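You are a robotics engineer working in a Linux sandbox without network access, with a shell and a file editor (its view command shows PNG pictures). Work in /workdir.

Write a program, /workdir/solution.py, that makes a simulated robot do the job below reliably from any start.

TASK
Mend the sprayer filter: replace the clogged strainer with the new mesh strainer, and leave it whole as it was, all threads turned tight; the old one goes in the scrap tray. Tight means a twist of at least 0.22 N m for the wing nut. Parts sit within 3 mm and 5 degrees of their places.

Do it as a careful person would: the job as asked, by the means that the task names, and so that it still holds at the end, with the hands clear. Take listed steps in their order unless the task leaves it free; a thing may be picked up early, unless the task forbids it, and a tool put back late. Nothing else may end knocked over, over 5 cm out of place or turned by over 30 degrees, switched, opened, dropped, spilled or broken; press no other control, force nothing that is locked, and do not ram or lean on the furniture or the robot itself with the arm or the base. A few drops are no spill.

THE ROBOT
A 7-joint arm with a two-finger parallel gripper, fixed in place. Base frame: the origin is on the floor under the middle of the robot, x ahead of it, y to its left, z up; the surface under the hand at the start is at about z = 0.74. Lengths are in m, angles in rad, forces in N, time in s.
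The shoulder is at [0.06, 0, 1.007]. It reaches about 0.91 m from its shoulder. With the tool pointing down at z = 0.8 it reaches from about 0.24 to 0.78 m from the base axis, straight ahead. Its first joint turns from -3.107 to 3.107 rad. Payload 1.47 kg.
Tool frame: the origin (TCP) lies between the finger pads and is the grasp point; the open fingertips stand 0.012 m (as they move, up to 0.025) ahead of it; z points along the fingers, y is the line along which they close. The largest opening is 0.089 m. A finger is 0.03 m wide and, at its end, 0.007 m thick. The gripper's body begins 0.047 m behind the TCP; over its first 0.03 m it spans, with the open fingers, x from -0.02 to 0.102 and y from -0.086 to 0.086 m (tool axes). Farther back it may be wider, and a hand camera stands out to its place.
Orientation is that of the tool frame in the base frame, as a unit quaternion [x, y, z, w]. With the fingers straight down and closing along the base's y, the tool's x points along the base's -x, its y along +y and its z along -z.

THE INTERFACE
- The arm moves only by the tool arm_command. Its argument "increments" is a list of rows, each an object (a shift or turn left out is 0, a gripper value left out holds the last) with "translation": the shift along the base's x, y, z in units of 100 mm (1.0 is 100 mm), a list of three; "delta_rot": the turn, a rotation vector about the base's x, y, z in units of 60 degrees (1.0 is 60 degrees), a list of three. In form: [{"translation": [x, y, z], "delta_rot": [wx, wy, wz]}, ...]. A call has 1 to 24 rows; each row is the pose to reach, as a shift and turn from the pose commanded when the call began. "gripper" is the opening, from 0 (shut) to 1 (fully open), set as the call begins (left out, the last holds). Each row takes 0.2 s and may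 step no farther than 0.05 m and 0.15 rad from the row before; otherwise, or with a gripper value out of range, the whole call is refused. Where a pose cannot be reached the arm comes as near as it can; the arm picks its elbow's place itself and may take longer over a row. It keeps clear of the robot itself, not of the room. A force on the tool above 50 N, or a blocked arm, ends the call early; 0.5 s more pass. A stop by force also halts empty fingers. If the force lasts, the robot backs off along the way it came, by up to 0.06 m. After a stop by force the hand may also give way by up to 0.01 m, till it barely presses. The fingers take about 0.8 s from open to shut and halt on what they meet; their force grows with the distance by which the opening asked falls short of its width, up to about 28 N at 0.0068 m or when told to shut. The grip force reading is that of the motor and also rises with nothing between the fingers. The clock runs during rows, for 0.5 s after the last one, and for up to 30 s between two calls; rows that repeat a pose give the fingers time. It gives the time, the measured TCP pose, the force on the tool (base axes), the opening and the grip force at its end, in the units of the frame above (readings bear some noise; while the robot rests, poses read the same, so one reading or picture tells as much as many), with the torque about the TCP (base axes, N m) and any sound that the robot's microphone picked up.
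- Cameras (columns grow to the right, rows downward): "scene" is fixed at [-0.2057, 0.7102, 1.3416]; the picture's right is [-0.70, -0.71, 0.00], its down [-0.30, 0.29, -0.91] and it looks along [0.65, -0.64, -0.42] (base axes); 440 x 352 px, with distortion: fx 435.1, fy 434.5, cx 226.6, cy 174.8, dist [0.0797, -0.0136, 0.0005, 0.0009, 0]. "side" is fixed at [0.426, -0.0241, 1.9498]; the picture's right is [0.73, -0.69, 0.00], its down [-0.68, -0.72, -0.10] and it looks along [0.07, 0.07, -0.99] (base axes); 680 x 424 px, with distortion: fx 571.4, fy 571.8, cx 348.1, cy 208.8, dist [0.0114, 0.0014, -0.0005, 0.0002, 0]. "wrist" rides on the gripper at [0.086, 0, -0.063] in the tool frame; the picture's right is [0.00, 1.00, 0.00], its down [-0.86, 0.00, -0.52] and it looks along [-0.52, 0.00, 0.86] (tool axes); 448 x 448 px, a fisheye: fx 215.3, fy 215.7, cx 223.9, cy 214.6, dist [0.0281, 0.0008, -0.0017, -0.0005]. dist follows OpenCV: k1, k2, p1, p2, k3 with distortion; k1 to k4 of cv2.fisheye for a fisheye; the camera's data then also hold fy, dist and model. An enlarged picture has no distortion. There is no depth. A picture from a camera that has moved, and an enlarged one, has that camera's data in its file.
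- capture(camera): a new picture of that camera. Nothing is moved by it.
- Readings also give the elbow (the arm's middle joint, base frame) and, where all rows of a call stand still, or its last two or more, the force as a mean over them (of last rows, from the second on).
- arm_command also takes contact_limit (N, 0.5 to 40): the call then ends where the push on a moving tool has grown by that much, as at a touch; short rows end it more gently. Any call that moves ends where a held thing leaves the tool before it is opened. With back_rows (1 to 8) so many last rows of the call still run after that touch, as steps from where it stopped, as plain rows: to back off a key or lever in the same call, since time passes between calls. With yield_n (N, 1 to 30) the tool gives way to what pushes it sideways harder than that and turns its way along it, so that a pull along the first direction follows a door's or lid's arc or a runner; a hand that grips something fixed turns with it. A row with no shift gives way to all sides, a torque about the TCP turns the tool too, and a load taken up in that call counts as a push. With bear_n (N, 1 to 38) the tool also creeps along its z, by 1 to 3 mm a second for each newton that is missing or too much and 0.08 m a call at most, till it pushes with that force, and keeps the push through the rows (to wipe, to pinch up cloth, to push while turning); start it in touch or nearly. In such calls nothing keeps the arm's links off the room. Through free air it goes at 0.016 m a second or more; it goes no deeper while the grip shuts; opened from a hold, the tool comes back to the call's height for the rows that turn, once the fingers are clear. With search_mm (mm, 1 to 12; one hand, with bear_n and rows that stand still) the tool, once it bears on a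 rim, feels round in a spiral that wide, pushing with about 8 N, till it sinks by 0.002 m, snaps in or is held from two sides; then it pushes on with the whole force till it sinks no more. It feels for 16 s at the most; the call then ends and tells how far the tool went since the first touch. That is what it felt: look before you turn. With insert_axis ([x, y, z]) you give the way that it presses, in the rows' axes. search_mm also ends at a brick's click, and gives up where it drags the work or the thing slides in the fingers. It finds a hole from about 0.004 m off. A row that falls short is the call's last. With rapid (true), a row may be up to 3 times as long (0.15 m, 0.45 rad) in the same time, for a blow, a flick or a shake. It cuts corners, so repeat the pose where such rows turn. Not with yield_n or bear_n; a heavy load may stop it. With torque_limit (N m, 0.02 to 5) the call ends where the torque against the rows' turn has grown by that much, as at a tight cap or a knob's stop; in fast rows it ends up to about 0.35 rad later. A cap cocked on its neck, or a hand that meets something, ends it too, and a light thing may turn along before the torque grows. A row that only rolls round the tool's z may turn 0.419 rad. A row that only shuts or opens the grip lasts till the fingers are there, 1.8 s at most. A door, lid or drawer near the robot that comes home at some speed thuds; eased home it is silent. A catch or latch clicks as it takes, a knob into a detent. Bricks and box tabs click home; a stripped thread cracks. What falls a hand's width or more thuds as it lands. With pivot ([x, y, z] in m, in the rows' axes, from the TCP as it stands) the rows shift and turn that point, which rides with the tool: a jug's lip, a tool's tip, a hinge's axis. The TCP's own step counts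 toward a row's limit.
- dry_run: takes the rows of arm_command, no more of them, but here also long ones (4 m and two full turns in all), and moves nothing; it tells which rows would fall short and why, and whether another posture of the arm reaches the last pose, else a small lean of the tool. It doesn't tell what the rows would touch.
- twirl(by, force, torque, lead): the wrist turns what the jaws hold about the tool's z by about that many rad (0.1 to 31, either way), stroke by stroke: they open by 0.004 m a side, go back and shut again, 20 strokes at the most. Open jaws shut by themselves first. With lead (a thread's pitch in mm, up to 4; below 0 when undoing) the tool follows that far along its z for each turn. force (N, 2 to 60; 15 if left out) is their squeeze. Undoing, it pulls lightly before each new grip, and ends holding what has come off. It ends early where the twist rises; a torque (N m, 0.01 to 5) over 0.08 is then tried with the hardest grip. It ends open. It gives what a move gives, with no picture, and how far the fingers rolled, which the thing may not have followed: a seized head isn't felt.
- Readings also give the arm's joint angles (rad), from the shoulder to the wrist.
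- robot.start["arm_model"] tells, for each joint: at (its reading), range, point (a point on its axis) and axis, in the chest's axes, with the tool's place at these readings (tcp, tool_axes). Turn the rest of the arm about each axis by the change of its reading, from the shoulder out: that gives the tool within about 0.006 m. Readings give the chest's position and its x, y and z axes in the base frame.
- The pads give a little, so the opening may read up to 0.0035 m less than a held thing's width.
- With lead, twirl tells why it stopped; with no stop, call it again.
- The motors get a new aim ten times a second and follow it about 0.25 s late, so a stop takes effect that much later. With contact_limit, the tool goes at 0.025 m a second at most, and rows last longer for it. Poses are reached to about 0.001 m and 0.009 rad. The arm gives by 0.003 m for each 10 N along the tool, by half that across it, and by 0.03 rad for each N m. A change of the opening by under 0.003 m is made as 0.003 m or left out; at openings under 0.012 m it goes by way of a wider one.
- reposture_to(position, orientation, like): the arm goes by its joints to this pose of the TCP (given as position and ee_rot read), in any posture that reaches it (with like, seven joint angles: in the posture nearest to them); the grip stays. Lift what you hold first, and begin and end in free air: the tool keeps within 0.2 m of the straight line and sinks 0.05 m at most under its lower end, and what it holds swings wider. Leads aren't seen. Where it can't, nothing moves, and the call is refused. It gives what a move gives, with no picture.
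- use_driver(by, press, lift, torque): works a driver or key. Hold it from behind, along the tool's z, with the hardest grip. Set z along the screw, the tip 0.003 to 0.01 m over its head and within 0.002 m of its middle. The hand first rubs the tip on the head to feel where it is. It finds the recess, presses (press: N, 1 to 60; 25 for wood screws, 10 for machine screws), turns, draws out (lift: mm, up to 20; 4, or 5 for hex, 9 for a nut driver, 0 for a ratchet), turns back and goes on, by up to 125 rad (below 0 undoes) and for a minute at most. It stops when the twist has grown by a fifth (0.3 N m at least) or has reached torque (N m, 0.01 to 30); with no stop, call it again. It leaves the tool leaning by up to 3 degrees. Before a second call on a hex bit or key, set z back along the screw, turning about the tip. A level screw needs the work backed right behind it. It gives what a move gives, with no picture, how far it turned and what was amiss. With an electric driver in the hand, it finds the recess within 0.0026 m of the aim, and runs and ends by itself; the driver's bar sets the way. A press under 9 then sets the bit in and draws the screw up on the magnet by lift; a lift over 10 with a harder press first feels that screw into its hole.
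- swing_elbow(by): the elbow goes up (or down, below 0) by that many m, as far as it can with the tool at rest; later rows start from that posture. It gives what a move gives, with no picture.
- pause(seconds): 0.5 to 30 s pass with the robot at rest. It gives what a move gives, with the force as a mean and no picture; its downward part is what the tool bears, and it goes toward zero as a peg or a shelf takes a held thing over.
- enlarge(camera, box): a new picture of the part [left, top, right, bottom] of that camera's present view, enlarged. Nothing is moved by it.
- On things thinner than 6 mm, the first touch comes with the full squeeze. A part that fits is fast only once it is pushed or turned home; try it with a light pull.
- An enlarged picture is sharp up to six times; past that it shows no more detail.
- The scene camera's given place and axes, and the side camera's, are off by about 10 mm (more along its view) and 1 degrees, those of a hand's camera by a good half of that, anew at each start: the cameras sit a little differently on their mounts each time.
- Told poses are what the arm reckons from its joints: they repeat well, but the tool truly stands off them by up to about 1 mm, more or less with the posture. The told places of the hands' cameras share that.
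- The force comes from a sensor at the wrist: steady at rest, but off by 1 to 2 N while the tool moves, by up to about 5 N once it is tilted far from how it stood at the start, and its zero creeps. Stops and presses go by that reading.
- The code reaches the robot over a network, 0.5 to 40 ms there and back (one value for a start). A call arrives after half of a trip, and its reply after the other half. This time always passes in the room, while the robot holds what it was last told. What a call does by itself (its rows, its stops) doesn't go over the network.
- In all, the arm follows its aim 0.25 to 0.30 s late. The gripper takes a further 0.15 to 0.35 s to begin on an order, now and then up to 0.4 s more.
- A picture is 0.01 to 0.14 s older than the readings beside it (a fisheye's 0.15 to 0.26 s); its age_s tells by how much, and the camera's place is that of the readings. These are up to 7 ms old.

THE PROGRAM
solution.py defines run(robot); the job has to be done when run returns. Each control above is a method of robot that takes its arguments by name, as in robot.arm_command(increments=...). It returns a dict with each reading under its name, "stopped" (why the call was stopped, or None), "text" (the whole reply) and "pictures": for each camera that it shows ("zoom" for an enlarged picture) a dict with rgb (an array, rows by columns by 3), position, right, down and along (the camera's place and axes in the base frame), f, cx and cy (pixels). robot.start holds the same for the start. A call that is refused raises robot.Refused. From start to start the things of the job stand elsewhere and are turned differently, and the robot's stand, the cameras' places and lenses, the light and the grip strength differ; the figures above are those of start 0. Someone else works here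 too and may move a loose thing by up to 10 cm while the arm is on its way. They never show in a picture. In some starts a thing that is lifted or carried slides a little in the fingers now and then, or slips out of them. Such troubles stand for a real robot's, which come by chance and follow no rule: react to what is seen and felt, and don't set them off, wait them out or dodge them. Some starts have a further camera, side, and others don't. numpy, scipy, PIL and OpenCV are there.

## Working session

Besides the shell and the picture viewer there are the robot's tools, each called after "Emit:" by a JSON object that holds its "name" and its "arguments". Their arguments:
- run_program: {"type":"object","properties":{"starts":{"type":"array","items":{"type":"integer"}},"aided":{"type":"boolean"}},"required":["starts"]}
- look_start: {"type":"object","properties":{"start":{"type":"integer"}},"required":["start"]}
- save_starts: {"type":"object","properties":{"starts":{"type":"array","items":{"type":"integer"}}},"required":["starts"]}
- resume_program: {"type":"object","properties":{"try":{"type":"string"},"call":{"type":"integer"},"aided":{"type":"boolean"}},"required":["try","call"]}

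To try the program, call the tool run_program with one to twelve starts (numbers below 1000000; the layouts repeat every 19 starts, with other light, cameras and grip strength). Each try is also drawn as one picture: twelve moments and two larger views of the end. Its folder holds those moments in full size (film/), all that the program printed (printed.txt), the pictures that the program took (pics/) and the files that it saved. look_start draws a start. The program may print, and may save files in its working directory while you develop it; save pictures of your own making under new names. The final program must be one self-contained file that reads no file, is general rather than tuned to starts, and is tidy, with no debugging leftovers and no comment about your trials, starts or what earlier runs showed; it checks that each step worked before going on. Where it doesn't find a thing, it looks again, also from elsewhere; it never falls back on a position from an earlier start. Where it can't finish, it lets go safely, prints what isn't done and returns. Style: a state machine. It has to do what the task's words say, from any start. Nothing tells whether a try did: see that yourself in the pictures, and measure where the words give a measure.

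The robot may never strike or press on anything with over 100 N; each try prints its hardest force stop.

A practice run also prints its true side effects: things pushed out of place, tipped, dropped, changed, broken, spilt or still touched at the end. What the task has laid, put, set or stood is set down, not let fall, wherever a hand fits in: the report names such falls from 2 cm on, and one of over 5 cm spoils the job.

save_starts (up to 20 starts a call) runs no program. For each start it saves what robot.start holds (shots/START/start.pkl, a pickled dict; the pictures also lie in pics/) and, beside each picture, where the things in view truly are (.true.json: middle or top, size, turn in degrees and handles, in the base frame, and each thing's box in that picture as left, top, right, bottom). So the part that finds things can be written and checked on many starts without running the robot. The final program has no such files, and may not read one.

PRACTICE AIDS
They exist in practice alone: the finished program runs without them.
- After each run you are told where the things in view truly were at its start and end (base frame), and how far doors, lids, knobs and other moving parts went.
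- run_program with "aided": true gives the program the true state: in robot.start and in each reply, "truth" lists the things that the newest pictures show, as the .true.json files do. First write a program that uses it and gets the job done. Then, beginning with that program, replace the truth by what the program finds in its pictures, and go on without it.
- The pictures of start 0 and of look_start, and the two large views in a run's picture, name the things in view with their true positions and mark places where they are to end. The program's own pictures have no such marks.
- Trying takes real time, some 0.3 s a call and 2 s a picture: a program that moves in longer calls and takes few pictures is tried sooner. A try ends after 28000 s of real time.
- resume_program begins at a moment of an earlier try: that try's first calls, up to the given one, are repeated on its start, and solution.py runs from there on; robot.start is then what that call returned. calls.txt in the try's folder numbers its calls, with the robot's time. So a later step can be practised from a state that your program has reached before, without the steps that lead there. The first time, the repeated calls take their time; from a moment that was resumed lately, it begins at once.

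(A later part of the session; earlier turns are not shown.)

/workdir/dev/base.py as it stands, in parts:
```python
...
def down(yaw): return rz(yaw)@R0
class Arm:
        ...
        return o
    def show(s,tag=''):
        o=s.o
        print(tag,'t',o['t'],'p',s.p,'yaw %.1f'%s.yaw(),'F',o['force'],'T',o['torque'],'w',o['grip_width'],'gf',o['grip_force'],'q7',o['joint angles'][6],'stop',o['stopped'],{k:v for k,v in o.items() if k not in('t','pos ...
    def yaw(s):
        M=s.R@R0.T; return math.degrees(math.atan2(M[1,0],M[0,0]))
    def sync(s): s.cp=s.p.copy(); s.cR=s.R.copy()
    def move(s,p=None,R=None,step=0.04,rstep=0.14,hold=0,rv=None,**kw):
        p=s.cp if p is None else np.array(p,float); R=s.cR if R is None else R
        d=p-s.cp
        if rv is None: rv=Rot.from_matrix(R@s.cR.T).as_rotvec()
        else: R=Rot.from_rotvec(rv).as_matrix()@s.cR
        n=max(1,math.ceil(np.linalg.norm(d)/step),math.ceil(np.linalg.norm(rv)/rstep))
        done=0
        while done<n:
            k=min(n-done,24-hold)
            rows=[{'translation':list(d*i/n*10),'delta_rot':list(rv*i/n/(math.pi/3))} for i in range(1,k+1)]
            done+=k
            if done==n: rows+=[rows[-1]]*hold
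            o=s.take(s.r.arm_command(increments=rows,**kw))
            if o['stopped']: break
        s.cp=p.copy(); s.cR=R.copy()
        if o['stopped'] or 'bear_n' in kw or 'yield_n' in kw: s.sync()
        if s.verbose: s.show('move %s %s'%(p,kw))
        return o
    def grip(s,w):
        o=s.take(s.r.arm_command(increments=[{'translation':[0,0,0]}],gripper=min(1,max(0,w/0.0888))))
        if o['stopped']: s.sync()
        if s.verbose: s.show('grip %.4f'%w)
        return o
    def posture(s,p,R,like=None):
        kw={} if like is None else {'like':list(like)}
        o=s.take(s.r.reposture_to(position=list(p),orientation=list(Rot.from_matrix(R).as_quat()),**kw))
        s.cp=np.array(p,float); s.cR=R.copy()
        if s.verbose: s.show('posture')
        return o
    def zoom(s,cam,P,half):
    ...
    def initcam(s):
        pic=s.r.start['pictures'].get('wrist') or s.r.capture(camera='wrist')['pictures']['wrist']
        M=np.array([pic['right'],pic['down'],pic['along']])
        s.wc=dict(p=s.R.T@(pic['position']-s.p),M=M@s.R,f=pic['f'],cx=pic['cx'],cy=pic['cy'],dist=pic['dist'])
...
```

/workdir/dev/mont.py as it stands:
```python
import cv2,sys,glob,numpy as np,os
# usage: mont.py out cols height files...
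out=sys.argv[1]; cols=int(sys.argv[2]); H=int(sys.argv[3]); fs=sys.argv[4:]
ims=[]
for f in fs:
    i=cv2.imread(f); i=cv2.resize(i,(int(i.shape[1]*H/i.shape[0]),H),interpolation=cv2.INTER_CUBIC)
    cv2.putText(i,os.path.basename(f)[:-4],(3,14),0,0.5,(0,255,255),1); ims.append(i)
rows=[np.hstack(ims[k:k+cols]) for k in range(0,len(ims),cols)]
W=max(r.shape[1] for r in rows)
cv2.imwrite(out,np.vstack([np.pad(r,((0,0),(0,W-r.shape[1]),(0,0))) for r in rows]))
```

```bash
cd /workdir; d=$(ls -d runs/* | tail -1); cut -c1-330 $d/printed.txt | sed 's/ T \[[^]]*\]//; s/ yaw [-0-9.]*//; s/ q7 [-0-9.]*//; s/stop None//' | head -42
```

```text
posture t 5.8 p [0.45   0.2299 1.0002] F [0.1, 0.2, 0.2] w 0.0888 gf 0.0  {}
move [0.42 0.23 0.78] {} t 7.5 p [0.4201 0.2299 0.7803] F [0.3, 0.3, 0.1] w 0.0888 gf 0.0  {}
grip 0.0888 t 8.3 p [0.4201 0.23   0.7802] F [0.1, 0.0, -0.1] w 0.0888 gf 0.0  {'mean force': [0.06, -0.01, -0.1]}
move [0.42 0.23 0.74] {'contact_limit': 3} t 12.1 p [0.4197 0.2297 0.7522] F [0.1, 0.3, 0.5] w 0.0888 gf 0.2 stop stopped in row 16: the force on the tool changed by as much as was asked; the commanded pose now lies on the row's line, as far along as the tool got {'stopped in row 16': "the 
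move [0.4197 0.2297 0.7522] {} t 13.2 p [0.4197 0.2296 0.7522] F [0.0, 0.4, 0.5] w 0.0888 gf 0.2  {'mean force': [-0.07, 0.23, 0.5]}
move [0.42  0.23  0.775] {} t 13.9 p [0.4199 0.2297 0.7749] F [-0.1, 0.0, -0.2] w 0.0888 gf 0.0  {}
grip 0.0700 t 15.3 p [0.42   0.2298 0.775 ] F [-0.2, 0.1, -0.2] w 0.0699 gf 0.1  {'mean force': [-0.06, 0.14, -0.19]}
move [0.42 0.23 0.74] {'contact_limit': 3} t 17.9 p [0.4206 0.2305 0.7586] F [0.2, 0.0, 0.6] w 0.0699 gf 0.5 stop stopped in row 11: the force on the tool changed by as much as was asked; the commanded pose now lies on the row's line, as far along as the tool got {'stopped in row 11': "the
move [0.4206 0.2305 0.7586] {} t 19.0 p [0.4205 0.2305 0.7586] F [0.2, 0.1, 0.4] w 0.0699 gf 0.1  {'mean force': [0.2, 0.05, 0.32]}
move [0.42  0.23  0.775] {} t 19.8 p [0.4193 0.2298 0.7747] F [-0.2, -0.1, 0.3] w 0.0699 gf 0.0  {}
grip 0.0510 t 20.9 p [0.4195 0.23   0.7748] F [-0.1, -0.1, -0.2] w 0.0507 gf 0.2  {'mean force': [-0.08, -0.01, -0.11]}
move [0.42 0.23 0.74] {'contact_limit': 3} t 23.1 p [0.4197 0.23   0.7625] F [-0.1, -0.2, 0.7] w 0.0507 gf 0.2 stop stopped in row 8: the force on the tool changed by as much as was asked; the commanded pose now lies on the row's line, as far along as the tool got {'stopped in row 8': "the 
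move [0.4197 0.23   0.7625] {} t 24.2 p [0.4197 0.23   0.7626] F [-0.2, -0.1, 0.6] w 0.0507 gf 0.0  {'mean force': [-0.16, -0.1, 0.6]}
move [0.42  0.23  0.775] {} t 24.9 p [0.419  0.2302 0.7747] F [0.0, -0.1, 0.0] w 0.0507 gf 0.0  {}
grip 0.0400 t 26.3 p [0.4199 0.2293 0.7747] F [0.1, -0.1, 0.0] w 0.0399 gf 0.0  {'mean force': [0.15, 0.06, 0.03]}
move [0.42 0.23 0.74] {'contact_limit': 3} t 28.3 p [0.4198 0.2295 0.7641] F [0.1, 0.0, 0.4] w 0.0399 gf 0.2 stop stopped in row 8: the force on the tool changed by as much as was asked; the commanded pose now lies on the row's line, as far along as the tool got {'stopped in row 8': "the for
move [0.4198 0.2295 0.7641] {} t 29.4 p [0.4198 0.2295 0.7641] F [0.0, 0.0, 0.2] w 0.0399 gf 0.2  {'mean force': [0.05, 0.04, 0.26]}
move [0.42  0.23  0.775] {} t 30.1 p [0.4193 0.2303 0.7747] F [0.3, 0.1, -0.1] w 0.0399 gf 0.1  {}
grip 0.0280 t 31.3 p [0.4197 0.2304 0.7747] F [0.1, 0.2, -0.1] w 0.0279 gf 0.1  {'mean force': [0.15, 0.19, 0.09]}
move [0.42 0.23 0.74] {'contact_limit': 3} t 33.2 p [0.4199 0.2306 0.7648] F [0.5, 0.3, 0.3] w 0.0279 gf 0.1 stop stopped in row 7: the force on the tool changed by as much as was asked; the commanded pose now lies on the row's line, as far along as the tool got {'stopped in row 7': "the 
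move [0.4199 0.2306 0.7648] {} t 34.3 p [0.4198 0.2305 0.7648] F [0.3, 0.2, 0.2] w 0.0279 gf 0.0  {'mean force': [0.37, 0.26, 0.27]}
move [0.42  0.23  0.775] {} t 35.0 p [0.4203 0.2293 0.7749] F [-0.1, 0.0, -0.2] w 0.0279 gf 0.0  {}
grip 0.0190 t 36.2 p [0.4203 0.2293 0.7748] F [-0.1, 0.2, -0.2] w 0.0189 gf 0.1  {'mean force': [-0.12, 0.18, -0.16]}
move [0.42 0.23 0.74] {'contact_limit': 3} t 37.5 p [0.4204 0.2295 0.7651] F [0.0, 0.2, 1.0] w 0.0189 gf 0.1 stop stopped in row 2: the force on the tool changed by as much as was asked; the commanded pose now lies on the row's line, as far along as the tool got {'stopped in row 2': "the f
move [0.4204 0.2295 0.7651] {} t 38.6 p [0.4204 0.2295 0.7651] F [-0.1, 0.3, 0.3] w 0.0189 gf 0.0  {'mean force': [-0.04, 0.29, 0.5]}
move [0.42  0.23  0.775] {} t 39.5 p [0.4197 0.2303 0.7748] F [-0.2, -0.1, -0.2] w 0.0189 gf 0.0  {}
grip 0.0000 t 40.6 p [0.4197 0.2303 0.7748] F [-0.1, -0.1, -0.2] w 0.0 gf 22.2  {'mean force': [-0.07, 0.01, -0.14]}
move [0.42 0.23 0.74] {'contact_limit': 3} t 41.9 p [0.4199 0.2304 0.7641] F [-0.1, 0.1, 1.0] w 0.0 gf 22.5 stop stopped in row 3: the force on the tool changed by as much as was asked; the commanded pose now lies on the row's line, as far along as the tool got {'stopped in row 3': "the for
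move [0.4199 0.2304 0.7641] {} t 43.1 p [0.4198 0.2304 0.7641] F [0.1, 0.2, 0.2] w 0.0 gf 22.9  {'mean force': [0.14, 0.25, 0.35]}
move [0.42  0.23  0.775] {} t 43.8 p [0.42   0.2294 0.775 ] F [0.0, 0.1, -0.2] w 0.0 gf 22.8  {}
move [0.42 0.23 0.74] {'contact_limit': 10} t 47.7 p [0.4201 0.2295 0.7643] F [-0.2, -0.1, 0.7] w 0.0 gf 22.7 stop stopped in row 17: the force on the tool changed by as much as was asked; the commanded pose now lies on the row's line, as far along as the tool got {'stopped in row 17': "the f
move [0.4201 0.2295 0.7643] {} t 48.8 p [0.4201 0.2295 0.7643] F [-0.2, -0.1, 0.2] w 0.0 gf 22.9  {'mean force': [-0.25, -0.01, 0.33]}
move [0.4201 0.2295 0.7633] {} t 49.9 p [0.4202 0.2296 0.7642] F [-0.8, -0.6, 2.4] w 0.0 gf 22.8  {'mean force': [-0.81, -0.51, 2.44]}
move [0.4201 0.2295 0.7623] {} t 51.1 p [0.4202 0.2296 0.7642] F [-1.7, -1.2, 5.0] w 0.0 gf 22.6  {'mean force': [-1.72, -1.15, 4.91]}
move [0.4201 0.2295 0.7613] {} t 52.2 p [0.4202 0.2296 0.7642] F [-2.5, -1.8, 7.3] w 0.0 gf 22.6  {'mean force': [-2.68, -1.75, 7.31]}
move [0.4201 0.2295 0.7603] {} t 53.3 p [0.4202 0.2296 0.7642] F [-3.5, -2.3, 9.6] w 0.0 gf 23.0  {'mean force': [-3.55, -2.32, 9.64]}
move [0.4201 0.2295 0.7613] {} t 54.5 p [0.4202 0.2296 0.7642] F [-2.7, -1.8, 7.4] w 0.0 gf 22.7  {'mean force': [-2.64, -1.77, 7.3]}
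move [0.4201 0.2295 0.7623] {} t 55.6 p [0.4202 0.2296 0.7642] F [-1.8, -1.2, 4.9] w 0.0 gf 23.1  {'mean force': [-1.74, -1.16, 4.89]}
move [0.4201 0.2295 0.7633] {} t 56.7 p [0.4202 0.2296 0.7642] F [-0.8, -0.6, 2.8] w 0.0 gf 22.7  {'mean force': [-0.87, -0.58, 2.66]}
move [0.4201 0.2295 0.7643] {} t 57.8 p [0.4201 0.2295 0.7643] F [-0.3, -0.1, 0.3] w 0.0 gf 22.5  {'mean force': [-0.2, -0.04, 0.43]}
move [0.4201 0.2295 0.7653] {} t 59.0 p [0.4202 0.2294 0.7652] F [0.2, 0.2, -0.2] w 0.0 gf 22.8  {'mean force': [0.08, 0.08, -0.2]}
move [0.4201 0.2295 0.7663] {} t 60.1 p [0.42   0.2292 0.7662] F [0.1, 0.1, -0.2] w 0.0 gf 22.7  {'mean force': [0.07, 0.15, -0.22]}
```

```bash
cd /workdir; python3 - <<'EOF'
s=open('dev/base.py').read()
a=s.index("    def show(s"); b=s.index("    def yaw(s")
s=s[:a]+'''    def show(s,tag=''):
        o=s.o
        ex={k:v for k,v in o.items() if k not in('t','position','ee_rot','force','torque','grip_width','grip_force','joint angles','stopped','text','pictures','truth','elbow','chest position','chest axes','arm_model','mean force',"joints allow a turn about the tool's z of") and not k.startswith('stopped')}
        print(tag,'t',o['t'],'p',s.p,'yaw %.1f'%s.yaw(),'F',o.get('mean force',o['force']),'T',o['torque'],'w',o['grip_width'],'gf',o['grip_force'],(o['stopped'] or '')[:90],ex or '')
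'''+s[b:]
s=s.replace("s.show('move %s %s'%(p,kw))","s.show('mv%s%s'%(p,kw or ''))")
open('dev/base.py','w').write(s)
EOF
cat > dev/e1.py <<'EOF'
def nutz(o):
    return [(t['centre'],t['yaw'],t['tilt'],t['foot_top_z']) for t in o.get('truth',[]) if t['name']=='wing nut']
def run(robot):
    a=Arm(robot); a.initcam()
    n=np.array([0.52,0.118,0.919])
    a.posture([0.52,0.118,1.0],down(math.radians(90)),like=[0.2,0,0,1.5,0,1.5,1.8])
    a.grip(0.03)
    z=0.9335
    a.move([0.52,0.118,z+0.01])
    a.move([0.52,0.118,z],step=0.01,contact_limit=5)
    a.grip(0)
    for k in range(30):
        z+=0.000625
        a.verbose=True
        o=a.move([0.52,0.118,z],rv=np.array([0,0,math.pi]),rstep=0.4)
        o=a.move([0.52,0.118,z+0.002])
        if a.o['force'][2]>-2: break
        a.verbose=False
        o=a.move([0.52,0.118,z])
        a.grip(0.05)
        a.move([0.52,0.118,z],rv=np.array([0,0,-math.pi]),rstep=0.4)
        if k%3==0: print(k,nutz(a.zoom('wrist',n+[0,0,z-0.937],65)))
        a.verbose=True
        if a.grip(0)['stopped']: break
    print(nutz(a.zoom('wrist',n+[0,0,z-0.937],65)))
EOF
cat dev/base.py dev/e1.py > solution.py
```

```text
(no output)
```

Emit:
{"name": "run_program", "arguments": {"starts": [0], "aided": true}}

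```text
start 0: the program ran to its end; ended at 106 s after 78 calls; force stops 0; side effects: sf nut0 is still touched; picture: runs/006_start0/film.png
truly, at the start (base frame, m): mesh strainer middle [0.397, -0.067, 0.778], turned -146.0 degrees; filter housing middle [0.52, 0.07, 0.84], turned -90.0 degrees; clamp bar middle [0.52, 0.07, 0.9], turned -90.0 degrees; wing nut middle [0.52, 0.118, 0.919], turned -90.0 degrees; wing nut middle [0.52, 0.022, 0.919], turned -90.0 degrees; scrap tray top [0.455, 0.379, 0.744], turned -85.0 degrees
truly, at the end (base frame, m): mesh strainer middle [0.397, -0.067, 0.778], turned -146.0 degrees; filter housing middle [0.52, 0.07, 0.84], turned -90.0 degrees; clamp bar middle [0.52, 0.07, 0.9], turned -90.0 degrees; wing nut middle [0.52, 0.118, 0.928], turned -89.0 degrees; wing nut middle [0.52, 0.022, 0.919], turned -90.0 degrees; scrap tray top [0.455, 0.379, 0.744], turned -85.0 degrees; scrap tray middle [0.455, 0.379, 0.76], turned -85.0 degrees; peg block middle [0.401, -0.124, 0.758], turned -56.0 degrees; leaflet middle [0.696, -0.242, 0.873], turned -82.0 degrees
5201 0.1181 0.9369] yaw 90.0 F [-0.1, 0.01, -0.1] T [0.02, 0.0, -0.02] w 0.0189 gf 28.2  
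mv[0.52   0.118  0.9379] t 63.4 p [0.5201 0.1178 0.9376] yaw -89.8 F [0.1, 0.2, -0.1] T [-0.01, 0.02, -0.03] w 0.0189 gf 27.9  
mv[0.52   0.118  0.9399] t 64.1 p [0.5201 0.1178 0.9376] yaw -89.8 F [1.4, 0.6, -4.8] T [-0.01, -0.03, 0.03] w 0.0189 gf 28.0  
6 [([0.52, 0.118, 0.923], 91.0, 0, [0.91, 0.936]), ([0.52, 0.022, 0.919], -90.0, 0, [0.906, 0.931])]
grip 0.0000 t 69.7 p [0.52   0.1175 0.9376] yaw 89.8 F [1.05, -0.36, -0.24] T [-0.06, -0.01, 0.01] w 0.0189 gf 28.5  
mv[0.52   0.118  0.9385] t 71.8 p [0.5202 0.1184 0.9381] yaw -89.7 F [0.2, 0.5, 0.4] T [-0.07, -0.01, -0.03] w 0.0189 gf 27.2  
mv[0.52   0.118  0.9405] t 72.5 p [0.5202 0.1184 0.9381] yaw -89.8 F [1.6, 0.6, -4.6] T [-0.04, -0.04, 0.04] w 0.0189 gf 28.2  
grip 0.0000 t 78.0 p [0.5202 0.1183 0.9382] yaw 89.9 F [0.12, 0.29, 0.01] T [-0.04, 0.02, 0.01] w 0.0189 gf 27.4  
mv[0.52   0.118  0.9391] t 80.2 p [0.5201 0.1175 0.9387] yaw -90.0 F [0.6, -0.4, 0.2] T [-0.02, 0.04, 0.0] w 0.0189 gf 27.7  
mv[0.52   0.118  0.9411] t 80.9 p [0.5201 0.1175 0.9387] yaw -90.1 F [1.7, 0.1, -4.5] T [-0.01, -0.02, 0.03] w 0.0189 gf 28.1  
grip 0.0000 t 86.6 p [0.5201 0.118  0.9388] yaw 89.8 F [0.1, 0.26, -0.18] T [0.0, 0.01, 0.0] w 0.0189 gf 28.1  
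mv[0.52   0.118  0.9397] t 88.8 p [0.5201 0.1179 0.9394] yaw -90.0 F [0.1, 0.4, 0.0] T [-0.05, 0.04, 0.0] w 0.0189 gf 28.4  
mv[0.52   0.118  0.9417] t 89.5 p [0.5201 0.1179 0.9394] yaw -90.1 F [1.6, 0.7, -4.9] T [-0.03, -0.02, 0.04] w 0.0189 gf 27.7  
9 [([0.52, 0.118, 0.925], -89.0, 0, [0.912, 0.938]), ([0.52, 0.022, 0.919], -90.0, 0, [0.906, 0.931])]
grip 0.0000 t 95.0 p [0.5201 0.1179 0.9395] yaw 89.8 F [-0.14, 0.22, 0.01] T [0.0, -0.01, -0.01] w 0.0189 gf 28.0  
mv[0.52   0.118  0.9404] t 97.2 p [0.52   0.1181 0.9401] yaw -90.1 F [-0.3, 0.3, 0.0] T [0.02, -0.01, -0.04] w 0.0189 gf 27.7  
mv[0.52   0.118  0.9424] t 97.9 p [0.52   0.1181 0.9401] yaw -90.1 F [1.3, 0.6, -4.7] T [0.01, -0.05, 0.01] w 0.0189 gf 27.5  
grip 0.0000 t 103.5 p [0.52   0.1179 0.9401] yaw 90.0 F [-0.38, 0.13, -0.03] T [-0.02, 0.01, -0.02] w 0.0189 gf 27.9  
mv[0.52  0.118 0.941] t 105.6 p [0.5201 0.118  0.9408] yaw -90.0 F [-0.2, 0.2, 0.1] T [-0.02, -0.01, 0.0] w 0.0189 gf 28.1  
mv[0.52  0.118 0.943] t 106.4 p [0.5201 0.1176 0.9428] yaw -90.2 F [-0.1, 0.1, -0.1] T [-0.01, -0.02, 0.0] w 0.0189 gf 28.3  
[([0.52, 0.118, 0.928], -89.0, 0, [0.915, 0.941]), ([0.52, 0.022, 0.919], -90.0, 0, [0.906, 0.931])]
```

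```bash
cd /workdir; d=$(ls -d runs/* | tail -1); cut -c1-250 $d/printed.txt | head -30
```

```text
posture t 5.5 p [0.5204 0.118  0.9998] yaw 90.2 F [0.1, 0.2, 0.0] T [-0.03, 0.01, 0.0] w 0.0888 gf 0.0  
grip 0.0300 t 7.0 p [0.5201 0.1181 0.9997] yaw 90.2 F [-0.05, 0.14, 0.04] T [-0.04, 0.0, 0.0] w 0.03 gf 0.0  
mv[0.52   0.118  0.9435] t 8.0 p [0.5201 0.1174 0.9434] yaw 90.2 F [-0.2, 0.0, 0.1] T [0.0, -0.03, 0.0] w 0.03 gf 0.0  
mv[0.52   0.118  0.9335]{'contact_limit': 5} t 8.9 p [0.5201 0.1173 0.9334] yaw 90.2 F [0.0, -0.2, 0.2] T [0.03, 0.0, 0.0] w 0.03 gf 0.0  
grip 0.0000 t 10.0 p [0.5201 0.1173 0.9333] yaw 90.2 F [-0.06, -0.17, 0.26] T [0.04, -0.13, 0.04] w 0.0189 gf 28.2  
mv[0.52   0.118  0.9341] t 12.2 p [0.52   0.1185 0.9339] yaw -89.8 F [3.0, 1.3, -0.1] T [0.02, 0.06, -0.02] w 0.0189 gf 28.0  
mv[0.52   0.118  0.9361] t 12.9 p [0.52   0.1185 0.9339] yaw -90.0 F [2.6, 0.2, -3.3] T [0.06, -0.02, 0.04] w 0.0189 gf 28.3  
0 [([0.52, 0.118, 0.919], 90.0, 0, [0.907, 0.932]), ([0.52, 0.022, 0.919], -90.0, 0, [0.906, 0.931])]
grip 0.0000 t 18.4 p [0.5199 0.1181 0.9341] yaw 90.0 F [-0.09, 0.0, -0.12] T [0.0, 0.04, 0.0] w 0.0189 gf 28.1  
mv[0.52   0.118  0.9347] t 20.6 p [0.5202 0.1178 0.935 ] yaw -89.9 F [0.4, -0.5, 0.3] T [0.02, 0.04, 0.03] w 0.0189 gf 27.9  
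mv[0.52   0.118  0.9367] t 21.3 p [0.5202 0.1178 0.935 ] yaw -90.0 F [1.7, 0.1, -4.3] T [0.03, -0.03, 0.04] w 0.0189 gf 27.6  
grip 0.0000 t 27.0 p [0.5201 0.1182 0.9352] yaw 89.8 F [-0.23, 0.03, -0.09] T [-0.01, 0.01, 0.0] w 0.0189 gf 27.9  
mv[0.52   0.118  0.9354] t 29.1 p [0.52   0.1178 0.9356] yaw -89.8 F [0.1, 0.2, -0.2] T [-0.02, 0.01, -0.02] w 0.0189 gf 27.4  
mv[0.52   0.118  0.9374] t 29.9 p [0.52   0.1178 0.9356] yaw -89.7 F [1.7, 0.4, -4.6] T [0.01, -0.04, 0.04] w 0.0189 gf 27.9  
grip 0.0000 t 35.4 p [0.52   0.1182 0.9356] yaw 89.8 F [0.42, 0.1, -0.19] T [-0.01, -0.01, 0.0] w 0.0189 gf 27.9  
mv[0.52  0.118 0.936] t 37.5 p [0.5201 0.1179 0.9362] yaw -90.0 F [0.2, 0.6, 0.1] T [-0.03, 0.03, -0.01] w 0.0189 gf 27.9  
mv[0.52  0.118 0.938] t 38.2 p [0.5201 0.1179 0.9363] yaw -90.2 F [1.6, 0.7, -3.8] T [-0.02, 0.0, 0.04] w 0.0189 gf 28.4  
3 [([0.52, 0.118, 0.921], -90.0, 0, [0.908, 0.934]), ([0.52, 0.022, 0.919], -90.0, 0, [0.906, 0.931])]
grip 0.0000 t 44.0 p [0.5201 0.1183 0.9363] yaw 90.0 F [0.37, 0.1, -0.09] T [-0.01, 0.0, 0.0] w 0.0189 gf 27.9  
mv[0.52   0.118  0.9366] t 46.1 p [0.5202 0.1177 0.9371] yaw -89.7 F [0.3, 0.4, 0.1] T [-0.02, 0.04, -0.02] w 0.0189 gf 28.0  
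mv[0.52   0.118  0.9386] t 46.8 p [0.5202 0.1177 0.9371] yaw -89.8 F [0.8, 0.4, -2.2] T [-0.01, 0.0, 0.04] w 0.0189 gf 28.3  
grip 0.0000 t 52.9 p [0.5203 0.1175 0.9362] yaw 89.8 F [0.21, 0.23, -0.08] T [-0.04, 0.03, -0.01] w 0.0189 gf 28.3  
mv[0.52   0.118  0.9372] t 55.0 p [0.5201 0.1183 0.9369] yaw -90.0 F [-0.2, 0.2, -0.1] T [-0.01, 0.0, -0.01] w 0.0189 gf 28.0  
mv[0.52   0.118  0.9392] t 55.8 p [0.5201 0.1183 0.9369] yaw -90.0 F [1.3, 0.4, -4.9] T [0.0, -0.08, 0.03] w 0.0189 gf 27.6  
grip 0.0000 t 61.3 p [0.5201 0.1181 0.9369] yaw 90.0 F [-0.1, 0.01, -0.1] T [0.02, 0.0, -0.02] w 0.0189 gf 28.2  
mv[0.52   0.118  0.9379] t 63.4 p [0.5201 0.1178 0.9376] yaw -89.8 F [0.1, 0.2, -0.1] T [-0.01, 0.02, -0.03] w 0.0189 gf 27.9  
mv[0.52   0.118  0.9399] t 64.1 p [0.5201 0.1178 0.9376] yaw -89.8 F [1.4, 0.6, -4.8] T [-0.01, -0.03, 0.03] w 0.0189 gf 28.0  
6 [([0.52, 0.118, 0.923], 91.0, 0, [0.91, 0.936]), ([0.52, 0.022, 0.919], -90.0, 0, [0.906, 0.931])]
grip 0.0000 t 69.7 p [0.52   0.1175 0.9376] yaw 89.8 F [1.05, -0.36, -0.24] T [-0.06, -0.01, 0.01] w 0.0189 gf 28.5  
mv[0.52   0.118  0.9385] t 71.8 p [0.5202 0.1184 0.9381] yaw -89.7 F [0.2, 0.5, 0.4] T [-0.07, -0.01, -0.03] w 0.0189 gf 27.2  
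```

```bash
cd /workdir; cat > dev/e1.py <<'EOF'
D=down(math.radians(90))
def tr(o,names):
    for t in o.get('truth',[]):
        if any(n in t['name'] for n in names): print('   ',t['name'],t.get('centre'),t['size'],t['yaw'],t.get('tilt'),t.get('foot_top_z'))
def park(a,x,y,zexp,wopen):
    a.verbose=False
    a.move([a.cp[0],a.cp[1],1.08])
    a.move([x,y,1.08]); a.move([x,y,zexp+0.012])
    a.verbose=True
    a.move([x,y,zexp-0.01],step=0.002,contact_limit=3)
    a.verbose=False
    a.grip(wopen); a.move([x,y,zexp+0.07])
    o=a.zoom('wrist',[x,y,0.76],60)
    a.move([x,y,1.05]); return o
def run(robot):
    a=Arm(robot); a.initcam()
    a.move([0.52,0.118,0.96],step=0.005)
    a.zoom('wrist',[0.52,0.118,0.93],65)
    a.move([0.52,0.118,1.0]); a.move(R=D,rv=np.array([0,0,-math.pi]),rstep=0.4)
    a.zoom('scene',[0.52,0.118,0.93],30)
    tr(park(a,0.38,0.22,0.7675,0.04),['nut'])
    z=0.9335; x,y=0.52,0.022
    a.move([x,y,1.05],D); a.move([x,y,z+0.01]);a.move([x,y,z],step=0.01,contact_limit=5); a.grip(0)
    for k in range(30):
        z+=0.000625
        o=a.move([x,y,z],rv=np.array([0,0,math.pi]),rstep=0.4)
        if k>=9:
            o=a.move([x,y,z+0.002])
            if a.o['force'][2]>-2: break
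            o=a.move([x,y,z])
        a.grip(0.05)
        a.move([x,y,z],rv=np.array([0,0,-math.pi]),rstep=0.4)
        if a.grip(0)['stopped']: break
    print('strokes',k+1)
    a.move([x,y,0.96],step=0.005);a.move([x,y,1.0]); a.move(R=D,rv=np.array([0,0,-math.pi]),rstep=0.4)
    tr(park(a,0.38,0.15,0.7675,0.05),['nut'])
    x,y=0.52,0.07
    a.move([x,y,1.05],D); a.move([x,y,1.0]);a.zoom('wrist',[x,y,0.91],80)
    a.verbose=True
    a.move([x,y,0.93]); a.move([x,y,0.9205],step=0.002,contact_limit=3); a.grip(0)
    a.zoom('wrist',[x,y-0.048,0.91],60)
    a.move([x,y,0.96],step=0.004,contact_limit=10)
    a.zoom('wrist',[x,y-0.048,0.93],60)
    tr(park(a,0.38,0.05,0.7665,0.05),['bar'])
    a.move([x,y,1.05],D); a.grip(0.075); a.move([x,y,0.97]);a.zoom('wrist',[x,y,0.88],80)
    a.verbose=True
    a.move([x,y,0.91]); a.move([x,y,0.885],step=0.004,contact_limit=3); a.grip(0)
    a.zoom('wrist',[x,y,0.86],100)
    a.move([x,y,0.90],step=0.002,contact_limit=20)
    a.move([x,y,1.0],step=0.01,contact_limit=10)
    tr(park(a,0.58,0.24,0.839,0.075),['hous'])
    a.move([x,y,1.05],D); a.move([x,y,0.97]); o=a.zoom('wrist',[x,y,0.86],60); tr(o,[''])
    a.move([x,y,1.1]); a.zoom('scene',[x,y,0.85],45)
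EOF
cat dev/base.py dev/e1.py > solution.py
```

```text
(no output)
```

Emit:
{"name": "resume_program", "arguments": {"try": "006_start0", "call": 78, "aided": true}}

```text
start 0: the program crashed; ended at 111 s after 5 calls; force stops 0; side effects: sf nut0 is still touched; picture: runs/007_start0/film.png
truly, at the start (base frame, m): mesh strainer middle [0.397, -0.067, 0.778], turned -146.0 degrees; filter housing middle [0.52, 0.07, 0.84], turned -90.0 degrees; clamp bar middle [0.52, 0.07, 0.9], turned -90.0 degrees; wing nut middle [0.52, 0.118, 0.919], turned -90.0 degrees; wing nut middle [0.52, 0.022, 0.919], turned -90.0 degrees; scrap tray top [0.455, 0.379, 0.744], turned -85.0 degrees
truly, at the end (base frame, m): mesh strainer middle [0.397, -0.067, 0.778], turned -146.0 degrees; filter housing middle [0.52, 0.07, 0.84], turned -90.0 degrees; clamp bar middle [0.52, 0.07, 0.9], turned -90.0 degrees; wing nut middle [0.521, 0.118, 0.985], turned 92.0 degrees; wing nut middle [0.52, 0.022, 0.919], turned -90.0 degrees; scrap tray top [0.455, 0.379, 0.744], turned -85.0 degrees; scrap tray middle [0.455, 0.379, 0.76], turned -85.0 degrees; peg block middle [0.401, -0.124, 0.758], turned -56.0 degrees; leaflet middle [0.696, -0.242, 0.873], turned -82.0 degrees
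mv[0.52  0.118 0.96 ] t 107.8 p [0.5198 0.1178 0.9602] yaw -90.2 F [-0.2, 0.1, -0.5] T [-0.01, -0.02, 0.0] w 0.0189 gf 27.8  
mv[0.52  0.118 1.   ] t 108.7 p [0.5197 0.1177 0.9994] yaw -90.2 F [0.0, -0.1, -0.6] T [0.03, 0.01, 0.01] w 0.0189 gf 28.3  
mv[0.52  0.118 1.   ] t 110.8 p [0.5207 0.1182 0.9994] yaw 90.2 F [-0.2, 0.1, -0.3] T [-0.01, -0.03, 0.01] w 0.0189 gf 28.2  
Traceback (most recent call last):
  File "solution.py", line 88, in run
    a.zoom('scene',[0.52,0.118,0.93],30)
    ~~~~~~^^^^^^^^^^^^^^^^^^^^^^^^^^^^^^
  File "solution.py", line 60, in zoom
    v=np.array([pic['right'],pic['down'],pic['along']])@(np.array(P)-pic['position'])
                ~~~^^^^^^^^^
TypeError: 'NoneType' object is not subscriptable
```

```bash
cd /workdir; d=$(ls -d runs/* | tail -1); cut -c1-200 $d/printed.txt | head -14;  python3 dev/mont.py dev/a.png 5 400 $(ls $d/pics/*zoom.png)
```

```text
mv[0.52  0.118 0.96 ] t 107.8 p [0.5198 0.1178 0.9602] yaw -90.2 F [-0.2, 0.1, -0.5] T [-0.01, -0.02, 0.0] w 0.0189 gf 27.8  
mv[0.52  0.118 1.   ] t 108.7 p [0.5197 0.1177 0.9994] yaw -90.2 F [0.0, -0.1, -0.6] T [0.03, 0.01, 0.01] w 0.0189 gf 28.3  
mv[0.52  0.118 1.   ] t 110.8 p [0.5207 0.1182 0.9994] yaw 90.2 F [-0.2, 0.1, -0.3] T [-0.01, -0.03, 0.01] w 0.0189 gf 28.2  
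Traceback (most recent call last):
  File "solution.py", line 88, in run
    a.zoom('scene',[0.52,0.118,0.93],30)
    ~~~~~~^^^^^^^^^^^^^^^^^^^^^^^^^^^^^^
  File "solution.py", line 60, in zoom
    v=np.array([pic['right'],pic['down'],pic['along']])@(np.array(P)-pic['position'])
                ~~~^^^^^^^^^
```

View /workdir/dev/a.png

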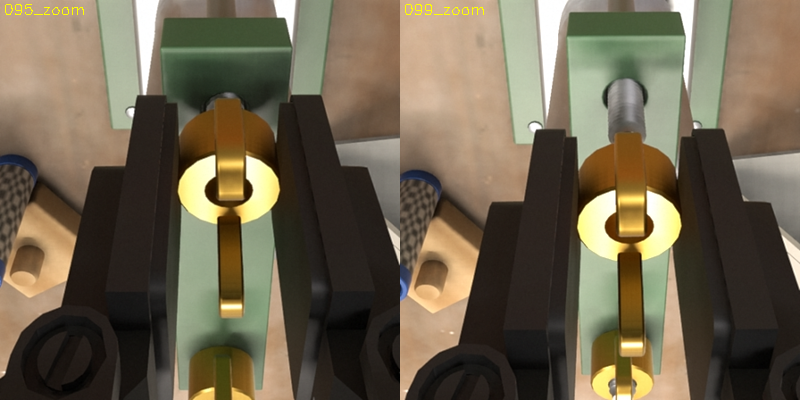

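Emit:
{"name": "resume_program", "arguments": {"try": "006_start0", "call": 78, "aided": true}}

```text
start 0: the program ran to its end; ended at 268 s after 115 calls; force stops 0; side effects: none; picture: runs/008_start0/film.png
truly, at the start (base frame, m): mesh strainer middle [0.397, -0.067, 0.778], turned -146.0 degrees; filter housing middle [0.52, 0.07, 0.84], turned -90.0 degrees; clamp bar middle [0.52, 0.07, 0.9], turned -90.0 degrees; wing nut middle [0.52, 0.118, 0.919], turned -90.0 degrees; wing nut middle [0.52, 0.022, 0.919], turned -90.0 degrees; scrap tray top [0.455, 0.379, 0.744], turned -85.0 degrees
truly, at the end (base frame, m): mesh strainer middle [0.397, -0.067, 0.778], turned -146.0 degrees; filter housing middle [0.52, 0.07, 0.84], turned -99.0 degrees; clamp bar middle [0.519, 0.069, 0.914], turned -90.0 degrees; wing nut middle [0.38, 0.22, 0.753], turned 91.0 degrees; wing nut middle [0.52, 0.022, 0.926], turned 90.0 degrees; scrap tray top [0.455, 0.379, 0.744], turned -85.0 degrees; peg block middle [0.401, -0.124, 0.758], turned -56.0 degrees
aw 90.1 F [-0.3, 0.1, -0.1] T [0.0, -0.04, 0.01] w 0.0501 gf 0.0  
grip 0.0000 t 226.3 p [0.5199 0.0702 0.9208] yaw 90.1 F [-0.38, 0.17, -0.13] T [-0.01, -0.03, 0.01] w 0.0261 gf 27.9  
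mv[0.52 0.07 0.96]{'contact_limit': 10} t 227.9 p [0.5199 0.07   0.9287] yaw 90.1 F [-0.3, 0.1, -1.0] T [-0.01, -0.04, 0.0] w 0.0261 gf 27.4 stopped in row 5: the force on the tool changed by as much as was asked; the commanded pos 
mv[0.38   0.05   0.7565]{'contact_limit': 3} t 235.2 p [0.3805 0.0501 0.7641] yaw 90.1 F [-0.3, 0.0, -0.3] T [0.01, -0.03, 0.0] w 0.0 gf 20.1 stopped in row 10: the force on the tool changed by as much as was asked; the commanded po 
    clamp bar [0.519, 0.07, 0.913] [0.128, 0.026, 0.012] -90.0 9 [0.897, 0.928]
mv[0.52 0.07 0.91] t 245.8 p [0.5196 0.07   0.9099] yaw 90.2 F [-0.3, 0.3, -0.3] T [-0.02, -0.03, 0.0] w 0.0753 gf 0.1  
mv[0.52  0.07  0.885]{'contact_limit': 3} t 247.8 p [0.5195 0.07   0.8886] yaw 90.2 F [-0.8, 0.9, -0.5] T [-0.03, -0.03, -0.01] w 0.0753 gf 0.1 stopped in row 7: the force on the tool changed by as much as was asked; the commanded pos 
grip 0.0000 t 249.7 p [0.5198 0.0699 0.8887] yaw 90.2 F [-0.28, 0.55, -0.32] T [-0.03, -0.02, 0.0] w 0.0507 gf 27.5  
mv[0.52 0.07 0.9 ]{'contact_limit': 20} t 251.4 p [0.5197 0.0701 0.8982] yaw 90.1 F [-0.9, 2.1, -7.3] T [0.14, -0.01, -0.03] w 0.0507 gf 28.0  
mv[0.52 0.07 1.  ]{'contact_limit': 10} t 252.6 p [0.5205 0.0697 0.9022] yaw 90.1 F [-0.1, 0.0, -1.6] T [-0.06, -0.07, 0.0] w 0.0507 gf 27.3 stopped in row 2: the force on the tool changed by as much as was asked; the commanded pos 
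mv[0.58  0.24  0.829]{'contact_limit': 3} t 260.1 p [0.5802 0.2401 0.8292] yaw 90.2 F [-0.2, 0.3, -0.1] T [-0.03, -0.01, 0.01] w 0.0 gf 21.4  
    filter housing [0.52, 0.07, 0.84] [0.051, 0.051, 0.108] -99.0 0 [0.786, 0.894]
    mesh strainer [0.397, -0.067, 0.778] [0.028, 0.028, 0.076] -146.0 0 [0.74, 0.816]
    filter housing [0.52, 0.07, 0.84] [0.051, 0.051, 0.108] -99.0 0 [0.786, 0.894]
    clamp bar [0.519, 0.069, 0.914] [0.128, 0.026, 0.012] -90.0 11 [0.896, 0.932]
    wing nut [0.38, 0.22, 0.753] [0.041, 0.019, 0.026] 91.0 0 [0.74, 0.766]
    wing nut [0.52, 0.022, 0.926] [0.041, 0.019, 0.026] 90.0 0 [0.913, 0.938]
    scrap tray None [0.158, 0.118] -85.0 None None
    peg block [0.401, -0.124, 0.758] [0.07, 0.07, 0.036] -56.0 0 [0.74, 0.776]
    scrap tray [0.455, 0.379, 0.76] [0.17, 0.13, 0.04] -85.0 0 [0.74, 0.78]
    leaflet [0.696, -0.242, 0.873] [0.42, 0.193, 0.265] -82.0 0 [0.74, 1.005]
```

```bash
cd /workdir; d=$(ls -d runs/* | tail -1); cut -c1-200 $d/printed.txt | head -14;  python3 dev/mont.py dev/a.png 5 400 $(ls $d/pics/*zoom.png)
```

```text
mv[0.52  0.118 0.96 ] t 107.8 p [0.52   0.1178 0.96  ] yaw -90.2 F [-0.1, 0.1, -0.6] T [-0.01, -0.01, 0.0] w 0.0189 gf 27.7  
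mv[0.52  0.118 1.   ] t 108.7 p [0.5195 0.1175 0.9996] yaw -90.2 F [0.0, -0.1, -0.6] T [0.03, 0.01, 0.01] w 0.0189 gf 28.3  
mv[0.52  0.118 1.   ] t 110.8 p [0.52   0.1176 1.0001] yaw 90.2 F [-0.1, 0.1, -0.7] T [-0.02, -0.01, 0.0] w 0.0189 gf 27.8  
mv[0.38   0.22   0.7575]{'contact_limit': 3} t 118.0 p [0.38   0.2199 0.7674] yaw 89.8 F [-0.3, -0.1, 0.2] T [-0.01, -0.02, 0.0] w 0.0189 gf 27.6 stopped in row 9: the force on the tool changed by as 
    wing nut [0.38, 0.22, 0.753] [0.041, 0.019, 0.026] 91.0 0 [0.74, 0.766]
    wing nut [0.52, 0.022, 0.919] [0.041, 0.019, 0.026] -90.0 0 [0.906, 0.931]
strokes 11
mv[0.38   0.15   0.7575]{'contact_limit': 3} t 215.8 p [0.3801 0.1499 0.7642] yaw 90.1 F [-0.3, -0.1, 0.4] T [0.03, -0.02, 0.01] w 0.0 gf 19.8 stopped in row 10: the force on the tool changed by as mu
    wing nut [0.38, 0.22, 0.753] [0.041, 0.019, 0.026] 91.0 0 [0.74, 0.766]
    wing nut [0.52, 0.022, 0.926] [0.041, 0.019, 0.026] 89.0 0 [0.913, 0.938]
mv[0.52 0.07 0.93] t 223.4 p [0.52 0.07 0.93] yaw 90.2 F [-0.4, 0.3, -0.2] T [-0.03, -0.06, 0.0] w 0.0501 gf 0.1  
mv[0.52   0.07   0.9205]{'contact_limit': 3} t 225.0 p [0.5199 0.0702 0.9207] yaw 90.1 F [-0.3, 0.1, -0.1] T [0.0, -0.04, 0.01] w 0.0501 gf 0.0  
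grip 0.0000 t 226.3 p [0.5199 0.0702 0.9208] yaw 90.1 F [-0.38, 0.17, -0.13] T [-0.01, -0.03, 0.01] w 0.0261 gf 27.9  
mv[0.52 0.07 0.96]{'contact_limit': 10} t 227.9 p [0.5199 0.07   0.9287] yaw 90.1 F [-0.3, 0.1, -1.0] T [-0.01, -0.04, 0.0] w 0.0261 gf 27.4 stopped in row 5: the force on the tool changed by as much 
```

View /workdir/dev/a.png

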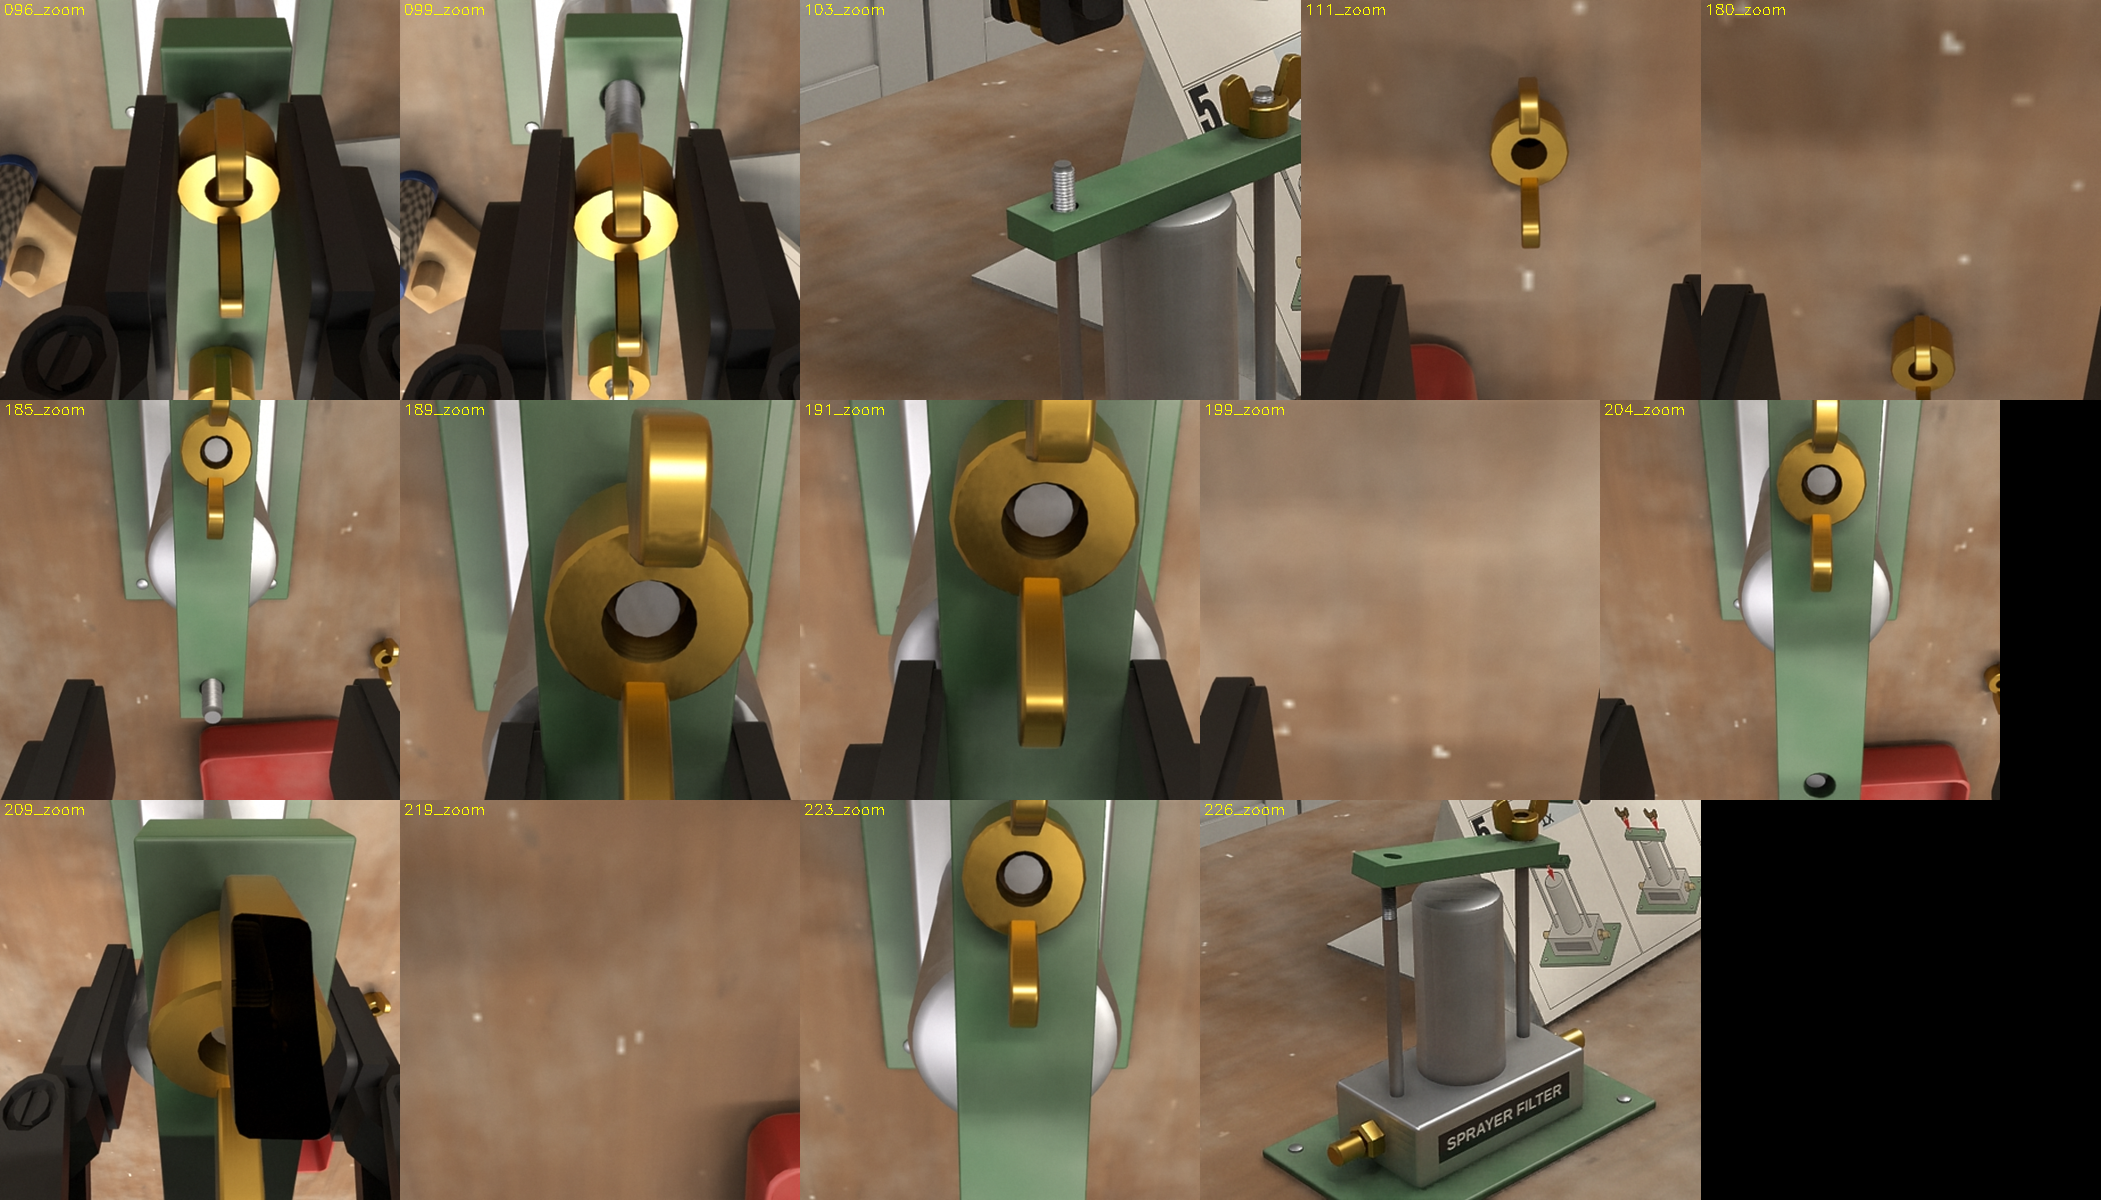

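```bash
cd /workdir; sed -n '138,150p' runs/008_start0/calls.txt; python3 - <<'EOF'
s=open('dev/e1.py').read()
a=s.index("    a.move([0.52,0.118,0.96]"); b=s.index("    print('strokes'")
s=s[:a]+'''    x,y=0.52,0.022; z=0.9335+11*0.000625; a.show('start')
    a.grip(0.05); a.move([x,y,z]); a.move([x,y,z],rv=np.array([0,0,-math.pi]),rstep=0.4); a.grip(0)
    for k in range(30):
        z+=0.000625
        o=a.move([x,y,z],rv=np.array([0,0,math.pi]),rstep=0.4); z0=a.p[2]
        o=a.move([x,y,z+0.004])
        if a.p[2]-z0>0.0025: break
        o=a.move([x,y,z])
        a.grip(0.05)
        a.move([x,y,z],rv=np.array([0,0,-math.pi]),rstep=0.4)
        if a.grip(0)['stopped']: break
'''+s[b:]
open('dev/e1.py','w').write(s)
EOF
cat dev/base.py dev/e1.py > solution.py
```

```text
138 199.8 s arm_command
139 201.1 s arm_command
140 203.2 s arm_command
141 204.0 s arm_command
142 205.3 s arm_command
143 206.2 s arm_command
144 208.5 s arm_command
145 209.4 s arm_command
146 211.1 s arm_command
147 213.2 s arm_command
148 215.8 s arm_command
149 217.3 s arm_command
150 218.3 s arm_command
```

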